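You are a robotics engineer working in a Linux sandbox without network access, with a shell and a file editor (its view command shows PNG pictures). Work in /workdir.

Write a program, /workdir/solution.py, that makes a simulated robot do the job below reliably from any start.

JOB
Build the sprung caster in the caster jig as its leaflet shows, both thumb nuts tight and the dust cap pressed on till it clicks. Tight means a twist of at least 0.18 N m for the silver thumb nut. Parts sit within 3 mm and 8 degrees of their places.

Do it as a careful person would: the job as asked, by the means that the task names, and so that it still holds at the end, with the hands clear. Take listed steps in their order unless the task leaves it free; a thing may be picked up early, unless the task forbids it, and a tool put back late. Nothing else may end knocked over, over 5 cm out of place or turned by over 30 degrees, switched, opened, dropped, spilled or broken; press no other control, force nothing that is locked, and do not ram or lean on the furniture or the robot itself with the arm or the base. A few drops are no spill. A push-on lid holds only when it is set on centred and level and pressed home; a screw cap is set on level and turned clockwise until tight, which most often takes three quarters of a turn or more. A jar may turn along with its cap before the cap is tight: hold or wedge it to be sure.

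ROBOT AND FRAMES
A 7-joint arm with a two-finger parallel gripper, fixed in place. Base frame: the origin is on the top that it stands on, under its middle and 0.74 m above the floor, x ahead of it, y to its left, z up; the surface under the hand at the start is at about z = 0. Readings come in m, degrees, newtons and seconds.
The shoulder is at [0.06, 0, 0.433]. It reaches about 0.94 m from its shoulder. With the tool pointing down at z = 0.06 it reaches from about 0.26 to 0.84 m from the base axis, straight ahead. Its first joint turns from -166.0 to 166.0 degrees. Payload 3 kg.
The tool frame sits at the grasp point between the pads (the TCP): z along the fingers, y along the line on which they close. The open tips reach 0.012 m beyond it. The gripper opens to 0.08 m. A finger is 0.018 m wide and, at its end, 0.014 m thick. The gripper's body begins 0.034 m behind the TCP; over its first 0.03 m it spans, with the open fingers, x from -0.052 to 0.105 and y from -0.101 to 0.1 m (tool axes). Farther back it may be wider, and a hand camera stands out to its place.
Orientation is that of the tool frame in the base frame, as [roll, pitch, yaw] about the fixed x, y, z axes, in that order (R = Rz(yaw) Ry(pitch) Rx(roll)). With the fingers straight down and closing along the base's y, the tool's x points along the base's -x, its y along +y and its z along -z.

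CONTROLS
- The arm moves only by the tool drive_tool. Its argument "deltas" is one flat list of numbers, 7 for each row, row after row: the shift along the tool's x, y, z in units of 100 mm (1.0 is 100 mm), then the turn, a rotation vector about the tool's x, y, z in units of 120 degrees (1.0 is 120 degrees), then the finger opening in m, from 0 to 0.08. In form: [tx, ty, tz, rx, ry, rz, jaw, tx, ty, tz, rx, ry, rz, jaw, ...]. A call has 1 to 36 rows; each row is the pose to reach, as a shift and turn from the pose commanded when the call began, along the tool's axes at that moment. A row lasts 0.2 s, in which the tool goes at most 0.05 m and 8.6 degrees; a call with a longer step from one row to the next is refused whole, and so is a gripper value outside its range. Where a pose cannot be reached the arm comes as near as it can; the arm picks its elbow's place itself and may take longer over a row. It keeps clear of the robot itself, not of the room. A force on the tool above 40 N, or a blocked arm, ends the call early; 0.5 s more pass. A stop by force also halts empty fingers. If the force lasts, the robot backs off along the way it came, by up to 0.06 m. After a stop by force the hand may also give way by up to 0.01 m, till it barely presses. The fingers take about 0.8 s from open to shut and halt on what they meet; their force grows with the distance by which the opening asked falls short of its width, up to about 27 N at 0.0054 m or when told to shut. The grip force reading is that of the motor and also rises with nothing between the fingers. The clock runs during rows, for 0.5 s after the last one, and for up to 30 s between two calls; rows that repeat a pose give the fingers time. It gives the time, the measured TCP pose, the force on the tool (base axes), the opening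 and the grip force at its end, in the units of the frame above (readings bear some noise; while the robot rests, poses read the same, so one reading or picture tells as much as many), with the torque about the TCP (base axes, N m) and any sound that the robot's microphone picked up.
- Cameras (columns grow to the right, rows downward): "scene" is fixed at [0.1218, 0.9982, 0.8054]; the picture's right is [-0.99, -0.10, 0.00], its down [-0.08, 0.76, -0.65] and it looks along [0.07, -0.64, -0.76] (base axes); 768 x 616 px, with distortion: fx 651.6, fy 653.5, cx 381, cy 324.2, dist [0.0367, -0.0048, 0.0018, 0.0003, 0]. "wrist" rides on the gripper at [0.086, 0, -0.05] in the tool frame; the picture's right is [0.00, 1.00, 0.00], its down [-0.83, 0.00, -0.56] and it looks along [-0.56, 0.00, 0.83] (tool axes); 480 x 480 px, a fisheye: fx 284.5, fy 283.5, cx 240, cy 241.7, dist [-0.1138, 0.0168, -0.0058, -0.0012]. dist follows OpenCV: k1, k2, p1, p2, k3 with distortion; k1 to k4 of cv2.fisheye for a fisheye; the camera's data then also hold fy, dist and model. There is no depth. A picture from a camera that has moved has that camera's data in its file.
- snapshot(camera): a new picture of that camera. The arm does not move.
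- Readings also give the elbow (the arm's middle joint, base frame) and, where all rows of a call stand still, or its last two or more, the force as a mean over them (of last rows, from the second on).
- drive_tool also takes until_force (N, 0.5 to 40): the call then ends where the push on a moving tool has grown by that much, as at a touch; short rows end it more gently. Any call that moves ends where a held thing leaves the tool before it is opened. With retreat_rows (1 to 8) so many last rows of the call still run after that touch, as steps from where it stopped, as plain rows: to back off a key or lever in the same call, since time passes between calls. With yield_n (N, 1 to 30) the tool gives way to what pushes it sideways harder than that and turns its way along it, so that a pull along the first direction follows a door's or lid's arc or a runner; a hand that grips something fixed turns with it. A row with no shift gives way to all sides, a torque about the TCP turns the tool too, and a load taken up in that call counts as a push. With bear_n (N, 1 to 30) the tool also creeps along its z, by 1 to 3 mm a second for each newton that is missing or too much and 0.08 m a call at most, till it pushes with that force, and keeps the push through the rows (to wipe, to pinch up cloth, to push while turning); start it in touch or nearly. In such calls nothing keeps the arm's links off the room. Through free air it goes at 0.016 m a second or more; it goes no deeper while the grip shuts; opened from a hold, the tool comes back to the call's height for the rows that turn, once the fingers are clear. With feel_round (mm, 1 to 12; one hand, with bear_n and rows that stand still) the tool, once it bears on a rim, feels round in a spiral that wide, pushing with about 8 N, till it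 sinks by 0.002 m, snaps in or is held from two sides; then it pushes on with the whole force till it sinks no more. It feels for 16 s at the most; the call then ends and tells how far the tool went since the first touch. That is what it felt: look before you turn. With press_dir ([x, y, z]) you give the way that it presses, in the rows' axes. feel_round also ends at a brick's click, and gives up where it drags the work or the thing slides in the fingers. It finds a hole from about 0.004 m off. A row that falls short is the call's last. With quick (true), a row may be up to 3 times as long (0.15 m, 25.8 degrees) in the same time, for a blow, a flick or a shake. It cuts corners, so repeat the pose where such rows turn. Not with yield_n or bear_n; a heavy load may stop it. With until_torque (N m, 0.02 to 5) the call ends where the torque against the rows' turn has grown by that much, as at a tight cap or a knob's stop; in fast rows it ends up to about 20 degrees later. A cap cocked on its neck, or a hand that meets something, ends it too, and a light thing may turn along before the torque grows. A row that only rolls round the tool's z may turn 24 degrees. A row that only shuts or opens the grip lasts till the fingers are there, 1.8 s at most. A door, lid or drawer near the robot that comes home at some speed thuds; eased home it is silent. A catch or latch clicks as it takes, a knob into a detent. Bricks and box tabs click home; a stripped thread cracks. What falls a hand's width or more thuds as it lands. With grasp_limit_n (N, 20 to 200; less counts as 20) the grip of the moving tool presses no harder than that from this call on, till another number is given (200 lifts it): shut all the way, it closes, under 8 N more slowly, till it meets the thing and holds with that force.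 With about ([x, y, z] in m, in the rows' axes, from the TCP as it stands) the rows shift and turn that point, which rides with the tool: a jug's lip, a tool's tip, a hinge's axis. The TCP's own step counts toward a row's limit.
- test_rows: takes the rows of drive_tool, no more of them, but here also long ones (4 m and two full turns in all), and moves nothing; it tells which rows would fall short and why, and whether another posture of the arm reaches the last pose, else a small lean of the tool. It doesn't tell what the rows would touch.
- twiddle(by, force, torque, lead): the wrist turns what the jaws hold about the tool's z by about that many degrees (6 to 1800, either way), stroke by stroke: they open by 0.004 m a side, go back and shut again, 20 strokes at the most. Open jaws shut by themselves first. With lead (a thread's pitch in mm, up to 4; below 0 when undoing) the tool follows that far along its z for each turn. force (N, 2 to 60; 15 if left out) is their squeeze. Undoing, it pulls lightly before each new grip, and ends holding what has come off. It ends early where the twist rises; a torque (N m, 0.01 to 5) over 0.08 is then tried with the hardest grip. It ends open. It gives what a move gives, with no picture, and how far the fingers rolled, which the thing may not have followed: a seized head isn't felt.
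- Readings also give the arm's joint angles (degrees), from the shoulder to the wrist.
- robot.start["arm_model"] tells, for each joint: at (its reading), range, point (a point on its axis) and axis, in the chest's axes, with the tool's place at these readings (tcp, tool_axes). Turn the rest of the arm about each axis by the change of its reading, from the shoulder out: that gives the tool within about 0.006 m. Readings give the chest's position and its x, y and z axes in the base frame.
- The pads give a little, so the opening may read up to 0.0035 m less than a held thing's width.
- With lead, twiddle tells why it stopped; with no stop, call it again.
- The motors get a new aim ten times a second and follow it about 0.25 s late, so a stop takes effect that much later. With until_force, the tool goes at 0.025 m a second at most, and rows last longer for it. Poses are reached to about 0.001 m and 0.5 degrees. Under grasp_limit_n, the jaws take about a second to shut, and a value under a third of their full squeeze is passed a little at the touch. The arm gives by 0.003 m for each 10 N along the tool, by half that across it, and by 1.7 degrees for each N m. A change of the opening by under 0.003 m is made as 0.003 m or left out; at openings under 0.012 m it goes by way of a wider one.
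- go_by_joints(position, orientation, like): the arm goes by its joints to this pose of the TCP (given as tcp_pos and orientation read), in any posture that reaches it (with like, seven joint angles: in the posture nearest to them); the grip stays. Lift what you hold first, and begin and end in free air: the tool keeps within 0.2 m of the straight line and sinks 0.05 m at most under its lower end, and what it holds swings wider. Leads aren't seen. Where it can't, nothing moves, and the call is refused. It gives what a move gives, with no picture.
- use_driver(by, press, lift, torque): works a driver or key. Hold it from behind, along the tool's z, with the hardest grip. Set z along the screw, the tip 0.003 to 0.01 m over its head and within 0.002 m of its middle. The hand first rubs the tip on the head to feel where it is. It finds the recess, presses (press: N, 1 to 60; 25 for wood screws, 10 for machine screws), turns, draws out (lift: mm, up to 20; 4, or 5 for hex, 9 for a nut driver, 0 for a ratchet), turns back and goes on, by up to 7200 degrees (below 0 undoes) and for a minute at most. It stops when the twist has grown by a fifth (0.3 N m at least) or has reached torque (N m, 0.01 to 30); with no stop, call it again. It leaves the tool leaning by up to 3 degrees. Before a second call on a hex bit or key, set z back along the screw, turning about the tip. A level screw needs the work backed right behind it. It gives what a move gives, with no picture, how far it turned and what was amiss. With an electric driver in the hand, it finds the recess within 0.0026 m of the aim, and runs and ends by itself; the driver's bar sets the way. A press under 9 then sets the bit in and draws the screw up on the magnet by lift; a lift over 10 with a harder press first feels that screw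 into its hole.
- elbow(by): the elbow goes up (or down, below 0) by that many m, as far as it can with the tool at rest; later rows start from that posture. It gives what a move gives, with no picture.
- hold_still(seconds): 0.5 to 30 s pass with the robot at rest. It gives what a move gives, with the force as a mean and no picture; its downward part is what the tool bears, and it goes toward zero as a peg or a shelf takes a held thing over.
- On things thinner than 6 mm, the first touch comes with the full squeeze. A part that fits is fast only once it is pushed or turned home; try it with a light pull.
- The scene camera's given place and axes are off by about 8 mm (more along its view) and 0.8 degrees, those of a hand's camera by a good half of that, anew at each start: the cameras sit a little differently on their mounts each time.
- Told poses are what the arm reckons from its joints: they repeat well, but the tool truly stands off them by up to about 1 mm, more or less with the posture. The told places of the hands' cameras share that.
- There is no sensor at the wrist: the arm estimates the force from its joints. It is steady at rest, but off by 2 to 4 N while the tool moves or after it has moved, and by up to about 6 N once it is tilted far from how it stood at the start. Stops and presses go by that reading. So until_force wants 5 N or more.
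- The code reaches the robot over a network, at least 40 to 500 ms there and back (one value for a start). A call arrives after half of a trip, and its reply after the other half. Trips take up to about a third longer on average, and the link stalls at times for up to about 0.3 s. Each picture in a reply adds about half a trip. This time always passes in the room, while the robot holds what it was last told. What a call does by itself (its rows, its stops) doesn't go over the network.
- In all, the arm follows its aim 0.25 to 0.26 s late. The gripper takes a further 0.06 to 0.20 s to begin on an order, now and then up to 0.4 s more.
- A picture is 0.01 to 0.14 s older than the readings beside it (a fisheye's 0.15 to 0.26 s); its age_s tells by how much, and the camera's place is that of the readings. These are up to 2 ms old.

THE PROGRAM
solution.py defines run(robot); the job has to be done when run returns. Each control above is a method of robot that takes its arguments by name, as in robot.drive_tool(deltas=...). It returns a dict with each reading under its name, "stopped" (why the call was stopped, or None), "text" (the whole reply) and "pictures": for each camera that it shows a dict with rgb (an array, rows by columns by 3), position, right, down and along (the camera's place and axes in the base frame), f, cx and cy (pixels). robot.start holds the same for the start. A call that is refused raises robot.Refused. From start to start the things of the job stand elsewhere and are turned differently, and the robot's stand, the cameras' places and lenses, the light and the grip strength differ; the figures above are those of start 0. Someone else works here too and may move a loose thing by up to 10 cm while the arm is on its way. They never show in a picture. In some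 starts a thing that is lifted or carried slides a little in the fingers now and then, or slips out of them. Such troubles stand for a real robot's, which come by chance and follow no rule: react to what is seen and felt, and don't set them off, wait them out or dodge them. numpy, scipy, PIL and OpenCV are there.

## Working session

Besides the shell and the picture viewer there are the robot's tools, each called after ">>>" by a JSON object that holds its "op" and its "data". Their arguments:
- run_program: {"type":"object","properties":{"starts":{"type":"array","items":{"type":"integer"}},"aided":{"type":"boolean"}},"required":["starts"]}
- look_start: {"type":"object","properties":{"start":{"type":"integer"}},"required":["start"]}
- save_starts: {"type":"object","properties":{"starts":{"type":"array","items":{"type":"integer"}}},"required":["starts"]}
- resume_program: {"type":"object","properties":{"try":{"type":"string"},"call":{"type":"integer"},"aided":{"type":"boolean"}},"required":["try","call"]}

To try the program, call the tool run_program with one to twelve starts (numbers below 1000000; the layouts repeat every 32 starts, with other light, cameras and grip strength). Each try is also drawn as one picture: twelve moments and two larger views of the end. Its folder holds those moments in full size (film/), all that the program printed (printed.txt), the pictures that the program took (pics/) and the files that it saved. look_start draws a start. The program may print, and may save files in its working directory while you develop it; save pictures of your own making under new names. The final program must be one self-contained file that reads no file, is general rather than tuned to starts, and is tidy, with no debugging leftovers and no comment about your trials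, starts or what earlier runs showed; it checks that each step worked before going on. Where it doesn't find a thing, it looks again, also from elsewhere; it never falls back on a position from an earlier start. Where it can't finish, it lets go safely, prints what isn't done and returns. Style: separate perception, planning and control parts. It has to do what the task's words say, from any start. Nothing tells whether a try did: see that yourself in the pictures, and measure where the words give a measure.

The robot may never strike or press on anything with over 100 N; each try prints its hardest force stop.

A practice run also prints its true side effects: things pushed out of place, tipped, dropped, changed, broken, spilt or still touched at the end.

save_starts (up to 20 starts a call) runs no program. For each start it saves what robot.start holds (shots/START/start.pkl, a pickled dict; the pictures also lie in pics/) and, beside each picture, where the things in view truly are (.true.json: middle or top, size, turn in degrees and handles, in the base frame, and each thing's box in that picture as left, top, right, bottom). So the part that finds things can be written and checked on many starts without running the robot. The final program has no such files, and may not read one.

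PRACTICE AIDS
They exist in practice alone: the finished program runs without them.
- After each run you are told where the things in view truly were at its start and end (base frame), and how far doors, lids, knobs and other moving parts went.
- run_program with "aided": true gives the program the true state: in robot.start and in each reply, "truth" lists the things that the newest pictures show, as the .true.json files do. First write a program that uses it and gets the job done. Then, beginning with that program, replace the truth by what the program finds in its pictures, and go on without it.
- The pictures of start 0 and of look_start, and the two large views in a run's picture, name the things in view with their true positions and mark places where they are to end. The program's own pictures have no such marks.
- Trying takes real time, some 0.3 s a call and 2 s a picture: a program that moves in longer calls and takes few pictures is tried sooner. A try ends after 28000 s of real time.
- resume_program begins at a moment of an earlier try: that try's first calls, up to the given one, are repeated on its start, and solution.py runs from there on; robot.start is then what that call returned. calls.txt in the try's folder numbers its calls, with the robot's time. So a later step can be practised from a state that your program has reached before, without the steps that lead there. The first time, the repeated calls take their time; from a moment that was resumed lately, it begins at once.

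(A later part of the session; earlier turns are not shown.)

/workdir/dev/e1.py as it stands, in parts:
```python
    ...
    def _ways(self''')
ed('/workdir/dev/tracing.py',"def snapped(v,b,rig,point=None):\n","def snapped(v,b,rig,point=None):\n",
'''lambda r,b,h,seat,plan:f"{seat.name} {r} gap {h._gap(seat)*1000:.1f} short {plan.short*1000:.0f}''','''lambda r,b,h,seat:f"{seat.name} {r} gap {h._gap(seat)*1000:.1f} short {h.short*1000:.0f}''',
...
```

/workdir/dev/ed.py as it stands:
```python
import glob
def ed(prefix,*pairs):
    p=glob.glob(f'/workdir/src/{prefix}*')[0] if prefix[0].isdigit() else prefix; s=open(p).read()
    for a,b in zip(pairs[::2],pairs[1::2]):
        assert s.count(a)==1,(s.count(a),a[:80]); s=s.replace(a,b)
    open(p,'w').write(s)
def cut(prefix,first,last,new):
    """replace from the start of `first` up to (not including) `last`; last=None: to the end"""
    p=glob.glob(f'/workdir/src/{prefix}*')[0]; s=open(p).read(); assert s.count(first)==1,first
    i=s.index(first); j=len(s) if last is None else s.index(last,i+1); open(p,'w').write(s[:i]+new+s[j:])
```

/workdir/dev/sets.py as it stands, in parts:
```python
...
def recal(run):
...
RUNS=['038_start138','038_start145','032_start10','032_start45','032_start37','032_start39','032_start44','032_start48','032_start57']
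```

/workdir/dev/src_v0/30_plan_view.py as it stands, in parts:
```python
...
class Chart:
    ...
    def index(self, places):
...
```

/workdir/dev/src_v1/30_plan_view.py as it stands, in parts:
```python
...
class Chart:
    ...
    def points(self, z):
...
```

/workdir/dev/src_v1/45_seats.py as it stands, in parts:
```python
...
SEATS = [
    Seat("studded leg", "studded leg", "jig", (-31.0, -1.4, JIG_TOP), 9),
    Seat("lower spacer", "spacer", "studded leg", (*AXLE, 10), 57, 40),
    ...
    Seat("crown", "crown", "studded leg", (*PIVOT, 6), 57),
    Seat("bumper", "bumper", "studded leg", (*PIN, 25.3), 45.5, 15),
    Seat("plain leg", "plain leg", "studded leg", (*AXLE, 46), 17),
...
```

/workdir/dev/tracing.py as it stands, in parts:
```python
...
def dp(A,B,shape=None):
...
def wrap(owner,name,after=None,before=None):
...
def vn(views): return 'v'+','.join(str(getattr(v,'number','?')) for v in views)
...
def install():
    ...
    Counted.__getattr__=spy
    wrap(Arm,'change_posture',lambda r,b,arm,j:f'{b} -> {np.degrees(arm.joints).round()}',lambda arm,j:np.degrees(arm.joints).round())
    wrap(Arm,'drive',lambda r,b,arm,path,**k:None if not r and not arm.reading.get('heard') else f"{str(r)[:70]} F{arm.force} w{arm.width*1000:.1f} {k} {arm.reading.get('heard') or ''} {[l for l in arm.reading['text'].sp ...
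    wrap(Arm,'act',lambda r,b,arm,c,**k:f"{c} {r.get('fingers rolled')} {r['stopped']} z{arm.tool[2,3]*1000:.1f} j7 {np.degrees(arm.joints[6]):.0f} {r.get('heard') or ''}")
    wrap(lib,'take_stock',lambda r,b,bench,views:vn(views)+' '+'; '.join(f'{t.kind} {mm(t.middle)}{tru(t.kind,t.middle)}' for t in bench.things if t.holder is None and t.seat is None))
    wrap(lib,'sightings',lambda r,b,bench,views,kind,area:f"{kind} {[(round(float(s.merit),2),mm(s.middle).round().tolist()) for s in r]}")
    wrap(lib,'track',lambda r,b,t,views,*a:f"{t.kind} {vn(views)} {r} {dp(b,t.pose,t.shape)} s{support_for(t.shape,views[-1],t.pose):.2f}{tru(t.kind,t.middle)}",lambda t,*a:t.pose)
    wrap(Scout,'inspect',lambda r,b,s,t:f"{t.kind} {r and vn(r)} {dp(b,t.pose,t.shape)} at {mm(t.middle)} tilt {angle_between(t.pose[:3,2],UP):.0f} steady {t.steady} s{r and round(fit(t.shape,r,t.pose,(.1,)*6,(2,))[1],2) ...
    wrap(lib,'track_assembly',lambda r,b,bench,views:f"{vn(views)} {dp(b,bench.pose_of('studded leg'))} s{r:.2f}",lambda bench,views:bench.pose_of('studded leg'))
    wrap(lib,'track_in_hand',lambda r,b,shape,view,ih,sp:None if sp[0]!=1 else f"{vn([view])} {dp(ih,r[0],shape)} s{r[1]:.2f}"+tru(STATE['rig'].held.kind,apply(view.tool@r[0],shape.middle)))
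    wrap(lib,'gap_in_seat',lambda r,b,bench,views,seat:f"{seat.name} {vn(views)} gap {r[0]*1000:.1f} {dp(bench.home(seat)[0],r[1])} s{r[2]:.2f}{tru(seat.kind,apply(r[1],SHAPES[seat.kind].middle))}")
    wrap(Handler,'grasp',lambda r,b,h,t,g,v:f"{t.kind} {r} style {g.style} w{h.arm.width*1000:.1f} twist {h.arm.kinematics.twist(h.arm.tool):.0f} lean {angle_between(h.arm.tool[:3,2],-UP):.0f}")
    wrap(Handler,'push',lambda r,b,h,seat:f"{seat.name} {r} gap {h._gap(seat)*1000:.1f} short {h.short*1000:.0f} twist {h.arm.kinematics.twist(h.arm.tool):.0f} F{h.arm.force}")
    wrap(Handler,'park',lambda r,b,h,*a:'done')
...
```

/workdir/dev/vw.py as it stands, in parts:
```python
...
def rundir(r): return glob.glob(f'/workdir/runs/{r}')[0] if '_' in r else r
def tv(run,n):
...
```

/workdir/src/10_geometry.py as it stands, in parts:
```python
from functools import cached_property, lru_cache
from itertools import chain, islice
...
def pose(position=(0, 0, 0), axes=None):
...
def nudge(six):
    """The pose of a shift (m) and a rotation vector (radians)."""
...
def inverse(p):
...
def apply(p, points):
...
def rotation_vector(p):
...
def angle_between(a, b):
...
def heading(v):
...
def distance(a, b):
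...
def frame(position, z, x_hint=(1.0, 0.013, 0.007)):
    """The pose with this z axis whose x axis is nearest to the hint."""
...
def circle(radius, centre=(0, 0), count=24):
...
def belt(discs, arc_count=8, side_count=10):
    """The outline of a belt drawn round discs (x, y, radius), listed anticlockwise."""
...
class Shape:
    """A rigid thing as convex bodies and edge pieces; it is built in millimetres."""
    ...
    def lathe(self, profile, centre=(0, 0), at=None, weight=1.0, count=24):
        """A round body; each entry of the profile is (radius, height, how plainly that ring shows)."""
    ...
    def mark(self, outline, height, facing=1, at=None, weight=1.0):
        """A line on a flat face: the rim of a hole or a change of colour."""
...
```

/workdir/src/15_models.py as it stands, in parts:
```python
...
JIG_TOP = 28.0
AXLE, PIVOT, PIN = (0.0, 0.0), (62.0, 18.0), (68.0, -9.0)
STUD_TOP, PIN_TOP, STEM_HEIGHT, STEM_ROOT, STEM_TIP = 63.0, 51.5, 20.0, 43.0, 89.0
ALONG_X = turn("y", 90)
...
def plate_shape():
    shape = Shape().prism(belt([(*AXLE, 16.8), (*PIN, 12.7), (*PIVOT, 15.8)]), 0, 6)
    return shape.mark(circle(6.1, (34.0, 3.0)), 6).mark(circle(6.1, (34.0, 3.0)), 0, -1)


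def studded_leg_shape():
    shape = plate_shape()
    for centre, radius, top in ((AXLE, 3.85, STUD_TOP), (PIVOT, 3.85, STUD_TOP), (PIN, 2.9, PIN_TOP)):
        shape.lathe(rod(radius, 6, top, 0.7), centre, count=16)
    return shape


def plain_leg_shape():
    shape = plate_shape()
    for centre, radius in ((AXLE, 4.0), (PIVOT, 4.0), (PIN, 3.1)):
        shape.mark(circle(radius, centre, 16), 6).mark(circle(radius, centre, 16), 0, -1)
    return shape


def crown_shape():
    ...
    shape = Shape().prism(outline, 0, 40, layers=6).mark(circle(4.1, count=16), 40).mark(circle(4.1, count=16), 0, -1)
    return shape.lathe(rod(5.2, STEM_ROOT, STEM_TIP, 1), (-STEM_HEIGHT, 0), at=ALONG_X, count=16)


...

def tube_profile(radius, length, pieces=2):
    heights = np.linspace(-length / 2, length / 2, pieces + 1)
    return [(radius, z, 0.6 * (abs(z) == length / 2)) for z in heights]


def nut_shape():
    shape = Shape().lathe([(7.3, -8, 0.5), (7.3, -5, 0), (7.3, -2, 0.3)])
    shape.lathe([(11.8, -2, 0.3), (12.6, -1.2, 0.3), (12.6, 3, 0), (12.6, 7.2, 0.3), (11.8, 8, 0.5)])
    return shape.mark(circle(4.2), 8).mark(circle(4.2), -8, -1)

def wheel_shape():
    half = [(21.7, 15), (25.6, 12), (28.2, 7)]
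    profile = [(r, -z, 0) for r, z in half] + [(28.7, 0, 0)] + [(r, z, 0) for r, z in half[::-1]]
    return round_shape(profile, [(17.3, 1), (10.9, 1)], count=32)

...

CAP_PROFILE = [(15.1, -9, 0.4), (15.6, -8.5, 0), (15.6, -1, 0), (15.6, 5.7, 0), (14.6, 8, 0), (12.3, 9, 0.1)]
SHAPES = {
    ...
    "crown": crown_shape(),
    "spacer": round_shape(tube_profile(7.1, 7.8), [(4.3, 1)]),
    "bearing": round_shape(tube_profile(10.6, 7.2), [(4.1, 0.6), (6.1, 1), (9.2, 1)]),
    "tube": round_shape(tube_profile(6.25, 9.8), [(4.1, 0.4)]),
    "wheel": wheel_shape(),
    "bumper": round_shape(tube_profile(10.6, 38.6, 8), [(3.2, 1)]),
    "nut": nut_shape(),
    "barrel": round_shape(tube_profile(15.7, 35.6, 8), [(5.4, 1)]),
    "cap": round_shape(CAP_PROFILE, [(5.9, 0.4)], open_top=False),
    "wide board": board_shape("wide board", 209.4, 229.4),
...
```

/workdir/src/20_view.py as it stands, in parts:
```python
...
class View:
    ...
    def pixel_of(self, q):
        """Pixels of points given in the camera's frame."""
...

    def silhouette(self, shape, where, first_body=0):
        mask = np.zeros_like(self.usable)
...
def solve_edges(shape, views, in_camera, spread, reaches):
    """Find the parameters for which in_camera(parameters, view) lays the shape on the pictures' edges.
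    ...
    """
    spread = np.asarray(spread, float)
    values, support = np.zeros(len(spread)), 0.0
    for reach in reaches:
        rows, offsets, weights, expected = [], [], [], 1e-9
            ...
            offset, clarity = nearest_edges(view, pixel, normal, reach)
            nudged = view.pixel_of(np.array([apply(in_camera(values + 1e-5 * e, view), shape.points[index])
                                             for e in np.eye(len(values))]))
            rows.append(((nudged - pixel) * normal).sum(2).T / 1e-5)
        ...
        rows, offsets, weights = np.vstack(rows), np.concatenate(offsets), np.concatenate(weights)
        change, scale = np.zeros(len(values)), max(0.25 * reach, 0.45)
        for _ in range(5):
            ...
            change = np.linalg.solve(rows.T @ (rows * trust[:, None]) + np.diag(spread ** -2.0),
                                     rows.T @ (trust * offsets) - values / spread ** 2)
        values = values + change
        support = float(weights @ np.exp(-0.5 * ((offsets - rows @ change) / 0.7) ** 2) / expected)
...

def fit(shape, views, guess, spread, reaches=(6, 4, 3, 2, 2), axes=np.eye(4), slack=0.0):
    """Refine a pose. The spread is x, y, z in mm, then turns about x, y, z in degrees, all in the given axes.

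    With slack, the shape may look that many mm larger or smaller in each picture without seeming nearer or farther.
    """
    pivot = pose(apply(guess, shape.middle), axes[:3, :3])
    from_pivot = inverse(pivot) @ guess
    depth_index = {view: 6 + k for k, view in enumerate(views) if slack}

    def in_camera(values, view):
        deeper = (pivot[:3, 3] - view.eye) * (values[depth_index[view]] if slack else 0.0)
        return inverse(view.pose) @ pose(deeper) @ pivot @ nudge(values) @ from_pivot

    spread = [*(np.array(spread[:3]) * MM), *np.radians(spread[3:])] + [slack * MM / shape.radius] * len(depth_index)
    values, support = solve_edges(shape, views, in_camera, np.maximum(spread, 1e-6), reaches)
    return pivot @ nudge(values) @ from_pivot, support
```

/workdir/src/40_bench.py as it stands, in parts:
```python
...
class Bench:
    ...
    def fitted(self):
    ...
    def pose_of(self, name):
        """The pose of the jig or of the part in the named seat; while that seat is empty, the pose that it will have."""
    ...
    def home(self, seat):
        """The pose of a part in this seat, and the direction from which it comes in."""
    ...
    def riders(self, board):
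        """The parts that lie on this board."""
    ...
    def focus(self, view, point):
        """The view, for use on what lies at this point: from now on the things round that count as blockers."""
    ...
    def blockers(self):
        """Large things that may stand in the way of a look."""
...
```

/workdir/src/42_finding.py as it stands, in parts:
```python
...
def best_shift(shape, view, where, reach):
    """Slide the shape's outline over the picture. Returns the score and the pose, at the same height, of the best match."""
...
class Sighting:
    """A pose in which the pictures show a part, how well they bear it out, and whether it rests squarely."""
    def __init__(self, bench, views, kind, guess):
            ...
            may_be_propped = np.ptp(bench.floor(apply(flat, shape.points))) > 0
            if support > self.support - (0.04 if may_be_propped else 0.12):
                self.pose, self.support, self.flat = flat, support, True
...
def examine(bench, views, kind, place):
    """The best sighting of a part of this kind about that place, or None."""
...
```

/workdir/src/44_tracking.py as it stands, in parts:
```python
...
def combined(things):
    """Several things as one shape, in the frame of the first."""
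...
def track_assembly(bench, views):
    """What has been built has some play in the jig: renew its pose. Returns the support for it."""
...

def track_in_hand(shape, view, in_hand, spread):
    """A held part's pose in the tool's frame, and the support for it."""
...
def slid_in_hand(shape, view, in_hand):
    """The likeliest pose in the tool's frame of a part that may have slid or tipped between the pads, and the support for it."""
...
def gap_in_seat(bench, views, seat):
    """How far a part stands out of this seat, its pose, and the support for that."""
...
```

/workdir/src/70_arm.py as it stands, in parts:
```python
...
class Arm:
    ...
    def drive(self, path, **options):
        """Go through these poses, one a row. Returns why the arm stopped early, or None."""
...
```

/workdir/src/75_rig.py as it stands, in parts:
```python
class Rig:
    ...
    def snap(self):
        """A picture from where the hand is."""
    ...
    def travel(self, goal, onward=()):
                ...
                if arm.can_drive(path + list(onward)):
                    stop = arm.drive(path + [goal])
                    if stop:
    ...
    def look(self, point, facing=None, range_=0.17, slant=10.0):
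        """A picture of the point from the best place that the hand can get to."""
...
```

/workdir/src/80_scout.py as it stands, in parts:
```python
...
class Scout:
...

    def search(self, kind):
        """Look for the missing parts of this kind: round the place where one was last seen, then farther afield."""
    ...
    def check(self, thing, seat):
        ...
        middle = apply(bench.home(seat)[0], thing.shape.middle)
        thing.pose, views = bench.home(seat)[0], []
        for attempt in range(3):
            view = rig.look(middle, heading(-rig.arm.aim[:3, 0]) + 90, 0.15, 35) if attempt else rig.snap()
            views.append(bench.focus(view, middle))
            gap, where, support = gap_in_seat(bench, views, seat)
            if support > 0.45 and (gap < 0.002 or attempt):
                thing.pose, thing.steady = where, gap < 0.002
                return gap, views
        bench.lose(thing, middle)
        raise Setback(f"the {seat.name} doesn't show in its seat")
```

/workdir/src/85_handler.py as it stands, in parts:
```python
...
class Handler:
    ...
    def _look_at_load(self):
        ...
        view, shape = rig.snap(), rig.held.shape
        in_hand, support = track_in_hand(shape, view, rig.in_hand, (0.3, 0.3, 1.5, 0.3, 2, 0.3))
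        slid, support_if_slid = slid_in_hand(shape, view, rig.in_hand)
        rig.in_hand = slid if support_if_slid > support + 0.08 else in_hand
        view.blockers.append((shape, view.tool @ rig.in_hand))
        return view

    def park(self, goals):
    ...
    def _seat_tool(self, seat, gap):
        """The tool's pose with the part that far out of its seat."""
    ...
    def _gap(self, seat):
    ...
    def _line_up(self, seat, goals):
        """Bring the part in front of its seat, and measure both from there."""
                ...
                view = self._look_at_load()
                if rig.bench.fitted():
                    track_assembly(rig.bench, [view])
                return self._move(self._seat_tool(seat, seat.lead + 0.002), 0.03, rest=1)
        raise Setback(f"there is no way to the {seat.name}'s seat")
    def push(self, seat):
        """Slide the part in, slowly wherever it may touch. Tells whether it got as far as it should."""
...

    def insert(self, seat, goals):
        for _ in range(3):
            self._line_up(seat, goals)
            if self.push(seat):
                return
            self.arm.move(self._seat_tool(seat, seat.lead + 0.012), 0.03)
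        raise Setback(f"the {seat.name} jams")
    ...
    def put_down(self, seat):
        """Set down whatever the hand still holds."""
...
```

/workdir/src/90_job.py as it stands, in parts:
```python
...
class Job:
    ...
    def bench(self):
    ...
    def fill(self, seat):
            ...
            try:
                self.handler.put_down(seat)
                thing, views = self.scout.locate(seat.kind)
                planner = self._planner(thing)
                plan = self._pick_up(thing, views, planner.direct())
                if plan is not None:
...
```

```bash
cd /workdir/dev; python - <<'E'
from ed import *
ed('15',
'AXLE, PIVOT, PIN = (0.0, 0.0), (62.0, 18.0), (68.0, -9.0)','AXLE, PIVOT, PIN = (0.0, 0.0), (62.2, 18.1), (68.2, -9.0)',
'STUD_TOP, PIN_TOP, STEM_HEIGHT, STEM_ROOT, STEM_TIP = 63.0, 51.5, 20.0, 43.0, 89.0','STUD_TOP, PIN_TOP, STEM_HEIGHT, STEM_ROOT, STEM_TIP = 62.8, 52.6, 20.0, 43.0, 89.0',
'''belt([(*AXLE, 16.8), (*PIN, 12.7), (*PIVOT, 15.8)]), 0, 6)
    return shape.mark(circle(6.1, (34.0, 3.0)), 6).mark(circle(6.1, (34.0, 3.0)), 0, -1)''',
'''belt([(*AXLE, 16.9), (*PIN, 12.9), (*PIVOT, 15.9)]), 0, 5.8)
    return shape.mark(circle(6.3, (34.1, 3.0)), 5.8).mark(circle(6.3, (34.1, 3.0)), 0, -1)''',
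'shape.lathe(rod(radius, 6, top, 0.7), centre, count=16)','shape.lathe(rod(radius, 5.8, top, 0.7), centre, count=16)',
'''((AXLE, 4.0), (PIVOT, 4.0), (PIN, 3.1)):
        shape.mark(circle(radius, centre, 16), 6)''','''((AXLE, 4.2), (PIVOT, 4.2), (PIN, 3.5)):
        shape.mark(circle(radius, centre, 16), 5.8)''',
'rod(5.2, STEM_ROOT','rod(5.85, STEM_ROOT',
'''def tube_profile(radius, length, pieces=2):
    heights = np.linspace(-length / 2, length / 2, pieces + 1)
    return [(radius, z, 0.6 * (abs(z) == length / 2)) for z in heights]''',
'''def tube_profile(radius, length, chamfer, pieces=2):
    heights = np.linspace(chamfer - length / 2, length / 2 - chamfer, pieces + 1)
    side = [(radius, z, 0.6 * (k in (0, pieces))) for k, z in enumerate(heights)]
    return [(radius - chamfer, -length / 2, 0), *side, (radius - chamfer, length / 2, 0)]''',
'''    shape.lathe([(11.8, -2, 0.3), (12.6, -1.2, 0.3), (12.6, 3, 0), (12.6, 7.2, 0.3), (11.8, 8, 0.5)])
    return shape.mark(circle(4.2), 8).mark(circle(4.2), -8, -1)''',
'''    shape.lathe([(11.6, -2.3, 0.3), (12.3, -1.4, 0.2), (12.3, 3, 0), (12.25, 7.7, 0.8)])
    return shape.mark(circle(4.4), 7.7).mark(circle(4.4), -8, -1)''',
'''half = [(21.7, 15), (25.6, 12), (28.2, 7)]''','half = [(21.7, 14.8), (25.8, 12), (28.6, 7)]',
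'[(28.7, 0, 0)]','[(29, 0, 0)]','[(17.3, 1), (10.9, 1)]','[(17.3, 1), (11.2, 1)]',
'CAP_PROFILE = [(15.1, -9, 0.4), (15.6, -8.5, 0), (15.6, -1, 0), (15.6, 5.7, 0), (14.6, 8, 0), (12.3, 9, 0.1)]',
'CAP_PROFILE = [(15.5, -9, 0.4), (16, -8.5, 0), (16, -1, 0), (16, 5.3, 0), (14.6, 8.2, 0), (12.3, 9.2, 0.1)]',
'tube_profile(7.1, 7.8), [(4.3, 1)]','tube_profile(7.25, 7.8, 0.35), [(4.3, 1)]',
'tube_profile(10.6, 7.2), [(4.1, 0.6), (6.1, 1), (9.2, 1)]','tube_profile(10.85, 7, 0.1), [(4.15, 0.6), (6.2, 1), (9.3, 1)]',
'tube_profile(6.25, 9.8), [(4.1, 0.4)]','tube_profile(6.25, 9.9, 0.4), [(4.3, 0.4)]',
'tube_profile(10.6, 38.6, 8), [(3.2, 1)]','tube_profile(10.9, 39, 1.4, 8), [(4.7, 0.7)]',
'tube_profile(15.7, 35.6, 8), [(5.4, 1)]','tube_profile(15.95, 36, 0.9, 8), [(7.35, 0.7)]',
'[(5.9, 0.4)], open_top','[(6.5, 0.4)], open_top')
ed('45','(-31.0, -1.4, JIG_TOP)','(-31.1, -1.4, JIG_TOP)','(*PIN, 25.3), 45.5, 15)','(*PIN, 25.5), 46.5, 15)')
E
cat > t_sight.py <<'E'
from sets import *
for run in RUNS:
    corr,J,s=recal(run); out=[]
    for m in re.finditer(r'inspect (.*?) v(\d+),(\d+) ',open(rundir(run)+'/log.txt').read()):
        kind=m.group(1); vs=[tv(run,int(m.group(k))) for k in (2,3)]; b=vs[1].bench; p=vs[1].meta['point']
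        ts=[t for t in b.things if t.kind==kind]
        if not ts or p is None: continue
        t=min(ts,key=lambda t:distance(t.middle,p))
        for v in vs: v.pose=v.told@corr; b.focus(v,t.middle)
        s=max(filter(None,[Sighting(b,vs,kind,t.pose),examine(b,vs,kind,t.middle)]),key=lambda s:s.merit)
        out.append(f'{kind} m{s.merit:.2f} {"F" if s.flat else "-"}{angle_between(s.pose[:3,2],UP):.0f}')
    print(run,'; '.join(out))
E
python t_sight.py
```

```text
038_start138 studded leg m0.89 F0; wheel m0.90 F0; bumper m0.91 F0; bumper m0.84 F0; bumper m0.88 F0; bumper m0.93 F0; nut m0.94 -8; nut m0.80 -0; nut m0.77 F0
038_start145 studded leg m0.74 -14; wheel m0.86 F0; crown m0.75 F0; bumper m0.91 F0; nut m0.69 F0; nut m0.81 F0; nut m0.78 F0
032_start10 studded leg m0.89 F0; wheel m0.88 F0; wheel m0.82 F0; spacer m0.85 -2; bumper m0.86 F0; nut m0.71 F0; nut m0.78 F0; nut m0.70 -4; nut m0.67 F0
032_start45 studded leg m0.75 -7; wheel m0.88 F0; bearing m0.59 -9; bearing m0.63 -5; bearing m0.62 -6; bearing m0.61 -14; bearing m0.65 -6; bearing m0.59 -14; bearing m0.64 -7
032_start37 studded leg m0.86 F0; wheel m0.88 F0; crown m0.79 F180; bumper m0.87 F0; bumper m0.90 F180; bumper m0.86 F0; bumper m0.89 F0; bumper m0.84 F0; nut m0.85 F0; nut m0.61 F0; nut m0.72 -3; nut m0.66 F0; nut m0.71 -16; nut m0.63 F0; nut m0.65 F0; nut m0.65 -8
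032_start39 studded leg m0.82 -10; wheel m0.82 F0; bumper m0.82 F0; bumper m0.80 F0; nut m0.83 F0; nut m0.78 F0; barrel m0.65 F90; barrel m0.66 F90; barrel m0.70 F90; barrel m0.69 F90; barrel m0.69 -90; barrel m0.67 F90; barrel m0.73 F90
032_start44 studded leg m0.75 F0; wheel m0.85 F0; bearing m0.73 F0; bearing m0.84 F0
032_start48 studded leg m0.91 F0; wheel m0.84 F0; bearing m0.88 F0; bearing m0.93 F0; bearing m0.90 F0; bearing m0.91 F180; bearing m0.88 F0
032_start57 studded leg m0.87 -9; wheel m0.89 F0; bearing m0.86 F0
```

```bash
cd /workdir/dev; python - <<'E'
from ed import *
cut('20','def fit(shape, views',None,'''def fit(shape, views, guess, spread, reaches=(6, 4, 3, 2, 2), axes=np.eye(4), slack=0.0):
    """Refine a pose. The spread is x, y, z in mm, then turns about x, y, z in degrees, all in the given axes.

    With slack, the shape may look that many mm larger or smaller in each picture without seeming nearer or farther,
    and a picture may be a little out against the last one, the more so the further the hand has turned since.
    """
    pivot = pose(apply(guess, shape.middle), axes[:3, :3])
    from_pivot, spread, errors = inverse(pivot) @ guess, [*(np.array(spread[:3]) * MM), *np.radians(spread[3:])], {}
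    for view in views if slack else ():
        sight, turned = pivot[:3, 3] - view.eye, np.linalg.norm(rotation_vector(inverse(view.pose) @ views[-1].pose))
        sideways = frame((0, 0, 0), sight)[:3, :2] * min(turned / 150, 0.5) * MM
        errors[view] = len(spread), np.column_stack([sight * slack * MM / shape.radius, sideways])
        spread += [1, turned > 5, turned > 5]

    def in_camera(values, view):
        first, effects = errors.get(view, (0, np.zeros((3, 3))))
        return inverse(view.pose) @ pose(effects @ values[first:first + 3]) @ pivot @ nudge(values) @ from_pivot

    values, support = solve_edges(shape, views, in_camera, spread, reaches)
    return pivot @ nudge(values) @ from_pivot, support
''')
ed('20','''    spread = np.asarray(spread, float)
    values, support = np.zeros(len(spread)), 0.0
''','''    free = np.flatnonzero(spread)
    values, support, spread = np.zeros(len(spread)), 0.0, np.asarray(spread, float)[free]
''','''            nudged = view.pixel_of(np.array([apply(in_camera(values + 1e-5 * e, view), shape.points[index])
                                             for e in np.eye(len(values))]))''',
'''            nudged = view.pixel_of(np.array([apply(in_camera(values + 1e-5 * e, view), shape.points[index])
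                                             for e in np.eye(len(values))[free]]))''',
'change, scale = np.zeros(len(values)), max','change, scale = np.zeros(len(free)), max',
'rows.T @ (trust * offsets) - values / spread ** 2)\n        values = values + change','rows.T @ (trust * offsets) - values[free] / spread ** 2)\n        values[free] += change')
E
time python t_sight.py
```

```text
038_start138 studded leg m0.90 F0; wheel m0.91 F0; bumper m0.93 F0; bumper m0.95 F0; bumper m0.95 F0; bumper m0.94 F0; nut m0.94 -8; nut m0.89 F0; nut m0.79 F0
038_start145 studded leg m0.80 -14; wheel m0.88 F0; crown m0.77 F0; bumper m0.92 F0; nut m0.74 F0; nut m0.84 F0; nut m0.83 F0
032_start10 studded leg m0.89 F0; wheel m0.89 F0; wheel m0.91 F0; spacer m0.85 -2; bumper m0.93 F0; nut m0.81 F0; nut m0.80 F0; nut m0.79 F0; nut m0.73 F0
032_start45 studded leg m0.83 -7; wheel m0.88 F0; bearing m0.59 -9; bearing m0.66 -6; bearing m0.64 -7; bearing m0.62 -14; bearing m0.65 -7; bearing m0.60 -13; bearing m0.66 -7
032_start37 studded leg m0.87 F0; wheel m0.94 F0; crown m0.84 F180; bumper m0.87 F0; bumper m0.92 F0; bumper m0.93 F0; bumper m0.93 F0; bumper m0.88 F0; nut m0.86 F0; nut m0.73 F0; nut m0.80 F0; nut m0.72 F0; nut m0.71 -16; nut m0.67 F0; nut m0.65 F0; nut m0.65 F0
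032_start39 studded leg m0.84 -10; wheel m0.88 F0; bumper m0.83 F0; bumper m0.83 F0; nut m0.89 F0; nut m0.85 F0; barrel m0.77 F90; barrel m0.76 F90; barrel m0.80 F90; barrel m0.80 F90; barrel m0.78 F90; barrel m0.79 F90; barrel m0.78 F90
032_start44 studded leg m0.85 F0; wheel m0.95 F0; bearing m0.84 F0; bearing m0.88 F0
032_start48 studded leg m0.95 F0; wheel m0.92 F0; bearing m0.94 F0; bearing m0.93 F0; bearing m0.95 F180; bearing m0.93 F0; bearing m0.96 F0
032_start57 studded leg m0.87 -9; wheel m0.92 F0; bearing m0.90 F0
real	1m55.563s
user	1m54.486s
sys	0m1.075s
```

```bash
cd /workdir/dev; python - <<'E'
from ed import *
ed('42','if support > self.support - (0.04 if may_be_propped else 0.12):','if support > self.support * (0.95 if may_be_propped else 0.72):')
ed('75','stop = arm.drive(path + [goal])','stop = arm.drive(path + [goal] * 2)')
# stem look, assembly tracking in checks
ed('44','''def track_in_hand(''','''def track_crown(bench, view):
    """The crown can swing a little on its stud: renew its pose and that of what sits on its stem."""
    parts = [t for t in bench.fitted() if "crown" in (t.kind, t.seat.host)]
    parts.sort(key=lambda thing: SEATS.index(thing.seat))
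    base = parts[0].pose
    where, _ = fit(combined(parts), [bench.focus(view, parts[0].middle)], base, (1, 1, 0.1, 0.1, 0.1, 2), slack=0.3)
    for thing in parts:
        thing.pose = where @ inverse(base) @ thing.pose


def track_in_hand(''')
E
grep -n "track_assembly\|\.support" ../src/*.py
```

```text
../src/42_finding.py:161:        self.pose, self.support = fit(shape, views, guess, (6, 6, 4, 10, 10, 10), (6, 5, 4, 3, 2, 2), slack=0.2)
../src/42_finding.py:167:            if support > self.support * (0.95 if may_be_propped else 0.72):
../src/42_finding.py:168:                self.pose, self.support, self.flat = flat, support, True
../src/42_finding.py:170:        self.merit = (self.support + 0.08 * self.flat) * min(1.0, colour_share(bench, views, kind, self.pose) / 0.4)
../src/44_tracking.py:45:def track_assembly(bench, views):
../src/85_handler.py:14:        self.grip, self.support = None, 0.0
../src/85_handler.py:80:        rig.in_hand, self.support = track_in_hand(thing.shape, view, centred, (1, 1, 0.1, 0.5, 0.3, 1.5))
../src/85_handler.py:160:                    track_assembly(rig.bench, [view])
```

```bash
cd /workdir/dev; python - <<'E'
from ed import *
cut('44','def track_assembly(','def track_in_hand(','''def track_assembly(bench, view):
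    """Renew the pose of what has been built, which has some play in the jig, as the crown has on its stud."""
    parts = sorted(bench.fitted(), key=lambda thing: SEATS.index(thing.seat))
    on_crown = [thing for thing in parts if "crown" in (thing.kind, thing.seat.host)]
    track_together(parts, view, (2, 2, 0.1, 0.1, 0.1, 2))
    if len(parts) > SEATS.index(BARREL_SEAT) - 1:
        view.blockers += [(thing.shape, thing.pose) for thing in parts if thing not in on_crown]
        track_together(on_crown, view, (0.5, 0.5, 0.1, 0.1, 0.1, 2))


''')
E
sed -n 25,60p ../src/44_tracking.py
```

```text
def combined(things):
    """Several things as one shape, in the frame of the first."""
    whole = Shape()
    for thing in things:
        whole.add(thing.shape, inverse(things[0].pose) @ thing.pose)
    return whole


def track_board(bench, view, board):
    """Renew the pose of a board and of what lies on it. Tells whether the picture bears it out."""
    loaded = combined([board] + bench.riders(board))
    guesses = [(board.pose, (3, 2, 2)), (best_shift(loaded, view, board.pose, 16)[1], (8, 6, 4, 3, 2, 2))]
    where, support = max((fit(loaded, [view], guess, (5, 5, 0, 0, 0, 3), reaches) for guess, reaches in guesses), key=lambda f: f[1])
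    if support > 0.4:
        bench.move_board(board, where @ inverse(board.pose))
    return support > 0.4


def track_assembly(bench, view):
    """Renew the pose of what has been built, which has some play in the jig, as the crown has on its stud."""
    parts = sorted(bench.fitted(), key=lambda thing: SEATS.index(thing.seat))
    on_crown = [thing for thing in parts if "crown" in (thing.kind, thing.seat.host)]
    track_together(parts, view, (2, 2, 0.1, 0.1, 0.1, 2))
    if len(parts) > SEATS.index(BARREL_SEAT) - 1:
        view.blockers += [(thing.shape, thing.pose) for thing in parts if thing not in on_crown]
        track_together(on_crown, view, (0.5, 0.5, 0.1, 0.1, 0.1, 2))


def track_in_hand(shape, view, in_hand, spread):
    """A held part's pose in the tool's frame, and the support for it."""
    where, support = fit(shape, [view], view.tool @ in_hand, spread, (5, 4, 3, 2, 2), view.tool, 0.3)
    return inverse(view.tool) @ where, support
```

```bash
cd /workdir/dev; python - <<'E'
from ed import *
cut('44','def combined(things):','def track_in_hand(','''def track_together(things, view, spread, reach):
    """Renew the poses of things that move as one and may be that many pixels out. Tells whether the picture bears them out."""
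    whole, base = Shape(), things[0].pose
    for thing in things:
        whole.add(thing.shape, inverse(base) @ thing.pose)
    near = fit(whole, [view], base, spread, (4, 3, 2, 2), slack=0.3)
    far = fit(whole, [view], best_shift(whole, view, base, reach)[1], spread, (6, 4, 3, 2, 2), slack=0.3)
    where, support = far if far[1] > near[1] + 0.03 else near
    for thing in things if support > 0.4 else ():
        thing.pose = where @ inverse(base) @ thing.pose
    return support > 0.4


def track_board(bench, view, board):
    return track_together([board] + bench.riders(board), view, (5, 5, 0, 0, 0, 3), 16)


def track_assembly(bench, view, seat):
    """Renew the pose of what carries this seat: the leg has some play in the jig, and the crown on its stud."""
    parts = sorted(bench.fitted(), key=lambda thing: SEATS.index(thing.seat))
    if parts:
        track_together(parts, view, (2, 2, 0.1, 0.1, 0.1, 2), 8)
    if seat.host == "crown":
        on_crown = [thing for thing in parts if "crown" in (thing.kind, thing.seat.host)]
        view.blockers += [(thing.shape, thing.pose) for thing in parts if thing not in on_crown]
        track_together(on_crown, view, (0.5, 0.5, 0.1, 0.1, 0.1, 2), 2)


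''')
ed('80','''        thing.pose, views = bench.home(seat)[0], []
        for attempt in range(3):
            view = rig.look(middle, heading(-rig.arm.aim[:3, 0]) + 90, 0.15, 35) if attempt else rig.snap()
            views.append(bench.focus(view, middle))
''','''        thing.pose, views = bench.home(seat)[0], []
        for attempt in range(3):
            if attempt:
                view = rig.look(middle, heading(-rig.arm.aim[:3, 0]) + 90, 0.15, 35)
            else:
                view = rig.look(middle, range_=0.15) if seat.host == "crown" else rig.snap()
                track_assembly(bench, view.behind(thing.shape, thing.pose), seat)
            views.append(bench.focus(view, middle))
''','''    def search(self, kind):''','''    def inspect_host(self, seat):
        """Measure the seat from above."""
        bench = self.rig.bench
        track_assembly(bench, self.rig.look(bench.home(seat)[0][:3, 3], range_=0.15), seat)

    def search(self, kind):''')
ed('20','''    def silhouette(self''','''    def behind(self, shape, where):
        """A copy of the view for use on what lies round and behind this shape."""
        view = copy(self)
        view.blockers = self.blockers + [(shape, where)]
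        return view

    def silhouette(self''')
ed('10','from functools import','from copy import copy\nfrom functools import')
ed('85','''        in_hand, support = track_in_hand(shape, view, rig.in_hand, (0.3, 0.3, 1.5, 0.3, 2, 0.3))
        slid, support_if_slid = slid_in_hand(shape, view, rig.in_hand)
        rig.in_hand = slid if support_if_slid > support + 0.08 else in_hand
        view.blockers.append((shape, view.tool @ rig.in_hand))
        return view
''','''        rig.in_hand, support = track_in_hand(shape, view, rig.in_hand, (0.3, 0.3, 1.5, 0.3, 0.7, 0.3))
        if support < 0.75 * self.support:
            slid, support_if_slid = slid_in_hand(shape, view, rig.in_hand)
            rig.in_hand = slid if support_if_slid > support + 0.15 else rig.in_hand
        return view.behind(shape, view.tool @ rig.in_hand)
''','''                if rig.bench.fitted():
                    track_assembly(rig.bench, [view])
''','''                if seat.host != "crown":
                    track_assembly(rig.bench, view, seat)
''','''    def insert(self, seat, goals):
        for _ in range(3):
            self._line_up(seat, goals)
            if self.push(seat):
                return
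''','''    def _feel(self, seat):
        """With the part resting on a rim, feel round for the way in. Tells whether the part sank; it then counts as lined up."""
        rig, arm, before = self.rig, self.arm, self._gap(seat)
        arm.drive([arm.aim] * 3, bear_n=8, feel_round=3, press_dir=(-rig.bench.home(seat)[1] @ arm.aim[:3, :3]).tolist())
        if self._gap(seat) > before - 0.002:
            return False
        rig.in_hand = inverse(arm.tool) @ self._seat_tool(seat, self._gap(seat)) @ rig.in_hand
        return True

    def insert(self, seat, goals):
        for _ in range(3):
            self._line_up(seat, goals)
            if self.push(seat) or (self._feel(seat) and self.push(seat)):
                return
''')
ed('90','''                self.handler.put_down(seat)
                thing, views''','''                self.handler.put_down(seat)
                if seat.host == "crown":
                    self.scout.inspect_host(seat)
                thing, views''')
ed('/workdir/dev/tracing.py','''lambda r,b,bench,views:f"{vn(views)} {dp(b,bench.pose_of('studded leg'))} s{r:.2f}",lambda bench,views:bench.pose_of('studded leg'))''',
'''lambda r,b,bench,view,seat:f"{vn([view])} {dp(b,bench.pose_of(seat.host))} {STATE.pop('sup','')}",lambda bench,view,seat:(STATE.pop('sup',''),bench.pose_of(seat.host))[1])
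    wrap(lib,'track_together',lambda r,b,*a:STATE.update(sup=STATE.get('sup','')+str(r)[0]))
    wrap(Handler,'_feel',lambda r,b,h,seat:f"{r} gap {h._gap(seat)*1000:.1f} {dp(b,h.arm.tool)} "+' | '.join(l for l in h.arm.reading['text'].splitlines() if not l.startswith(('tcp_pos','orientation','joint','elbow','chest','moment','gripper_','clock','truth')))[:300],lambda h,s:h.arm.tool)''')
E
python - <<'E'
import sys; sys.path.insert(0,'/workdir/dev')
from vw import *
for run,n,name in (('038_start138',525,'barrel'),('038_start138',528,'barrel'),('038_start145',482,'dust cap'),('038_start145',486,'dust cap')):
    v=tv(run,n); b=v.bench; seat=next(s for s in SEATS if s.name==name); H=b.home(seat)[0]; C=b.pose_of('crown')
    track_assembly(b,v.behind(SHAPES[seat.kind],H),seat); print(np.round((b.home(seat)[0]-H)[:3,3]*1000,1),heading(b.pose_of('crown')[:3,0])-heading(C[:3,0]))
    g=gap_in_seat(b,[b.focus(v,b.home(seat)[0][:3,3])],seat); print(run,n,g[0]*1000,g[2])
E
```

```text
[ 0.2  6.8 -1. ] 1.177280773730672
038_start138 525 1.951207233678007 0.34537301264570935
[ 0.   2.8 -1. ] 1.3007298163872463
038_start138 528 4.494938436798229 0.19640186302031354
[ 2.2  4.2 -0. ] 0.9799350305961383
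038_start145 482 -0.4598031981719055 0.7029890252242743
[1.8 5.2 0.1] 1.1826923209101494
038_start145 486 0.2216327954458388 0.8409542517701013
```

```bash
cd /workdir; ls; ls dev src; wc -l src/*
```

```text
dev
pics
runs
shots
solution.py
src
start0
dev:
__pycache__
a.py
ba2.py
ba3.py
ba4.py
ba_jig.py
ba_parts.py
base.py
benches.pkl
build.py
cal3.pkl
data.py
devlib.py
e1.py
ed.py
exp1.py
exp2.py
furn.py
furn2.py
harness.py
header.txt
jigs.pkl
jigs.py
lg
lib.py
m0.png
m1.png
m2.png
m3.png
mkbench.py
mksets.py
mont.py
p1.txt
plan.txt
rect.py
sets.py
show.py
src_v0
src_v1
t_bias.py
t_bias2.py
t_bias3.py
t_bias4.py
t_bias5.py
t_hand.py
t_hit.py
t_plan.py
t_rough.py
t_rough2.py
t_sight.py
t_survey.py
t_why.py
topview.py
tr.py
tracing.py
v.png
v2.png
vw.py

src:
10_geometry.py
15_models.py
20_view.py
25_hand_view.py
30_plan_view.py
40_bench.py
42_finding.py
44_tracking.py
45_seats.py
50_kinematics.py
55_clearance.py
60_routes.py
65_grips.py
67_hauls.py
70_arm.py
75_rig.py
80_scout.py
85_handler.py
90_job.py
   230 src/10_geometry.py
   198 src/15_models.py
   205 src/20_view.py
    37 src/25_hand_view.py
    71 src/30_plan_view.py
   206 src/40_bench.py
   223 src/42_finding.py
    77 src/44_tracking.py
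    36 src/45_seats.py
    81 src/50_kinematics.py
    48 src/55_clearance.py
   153 src/60_routes.py
   272 src/65_grips.py
   127 src/67_hauls.py
    88 src/70_arm.py
    98 src/75_rig.py
   123 src/80_scout.py
   234 src/85_handler.py
   156 src/90_job.py
  2663 total
```

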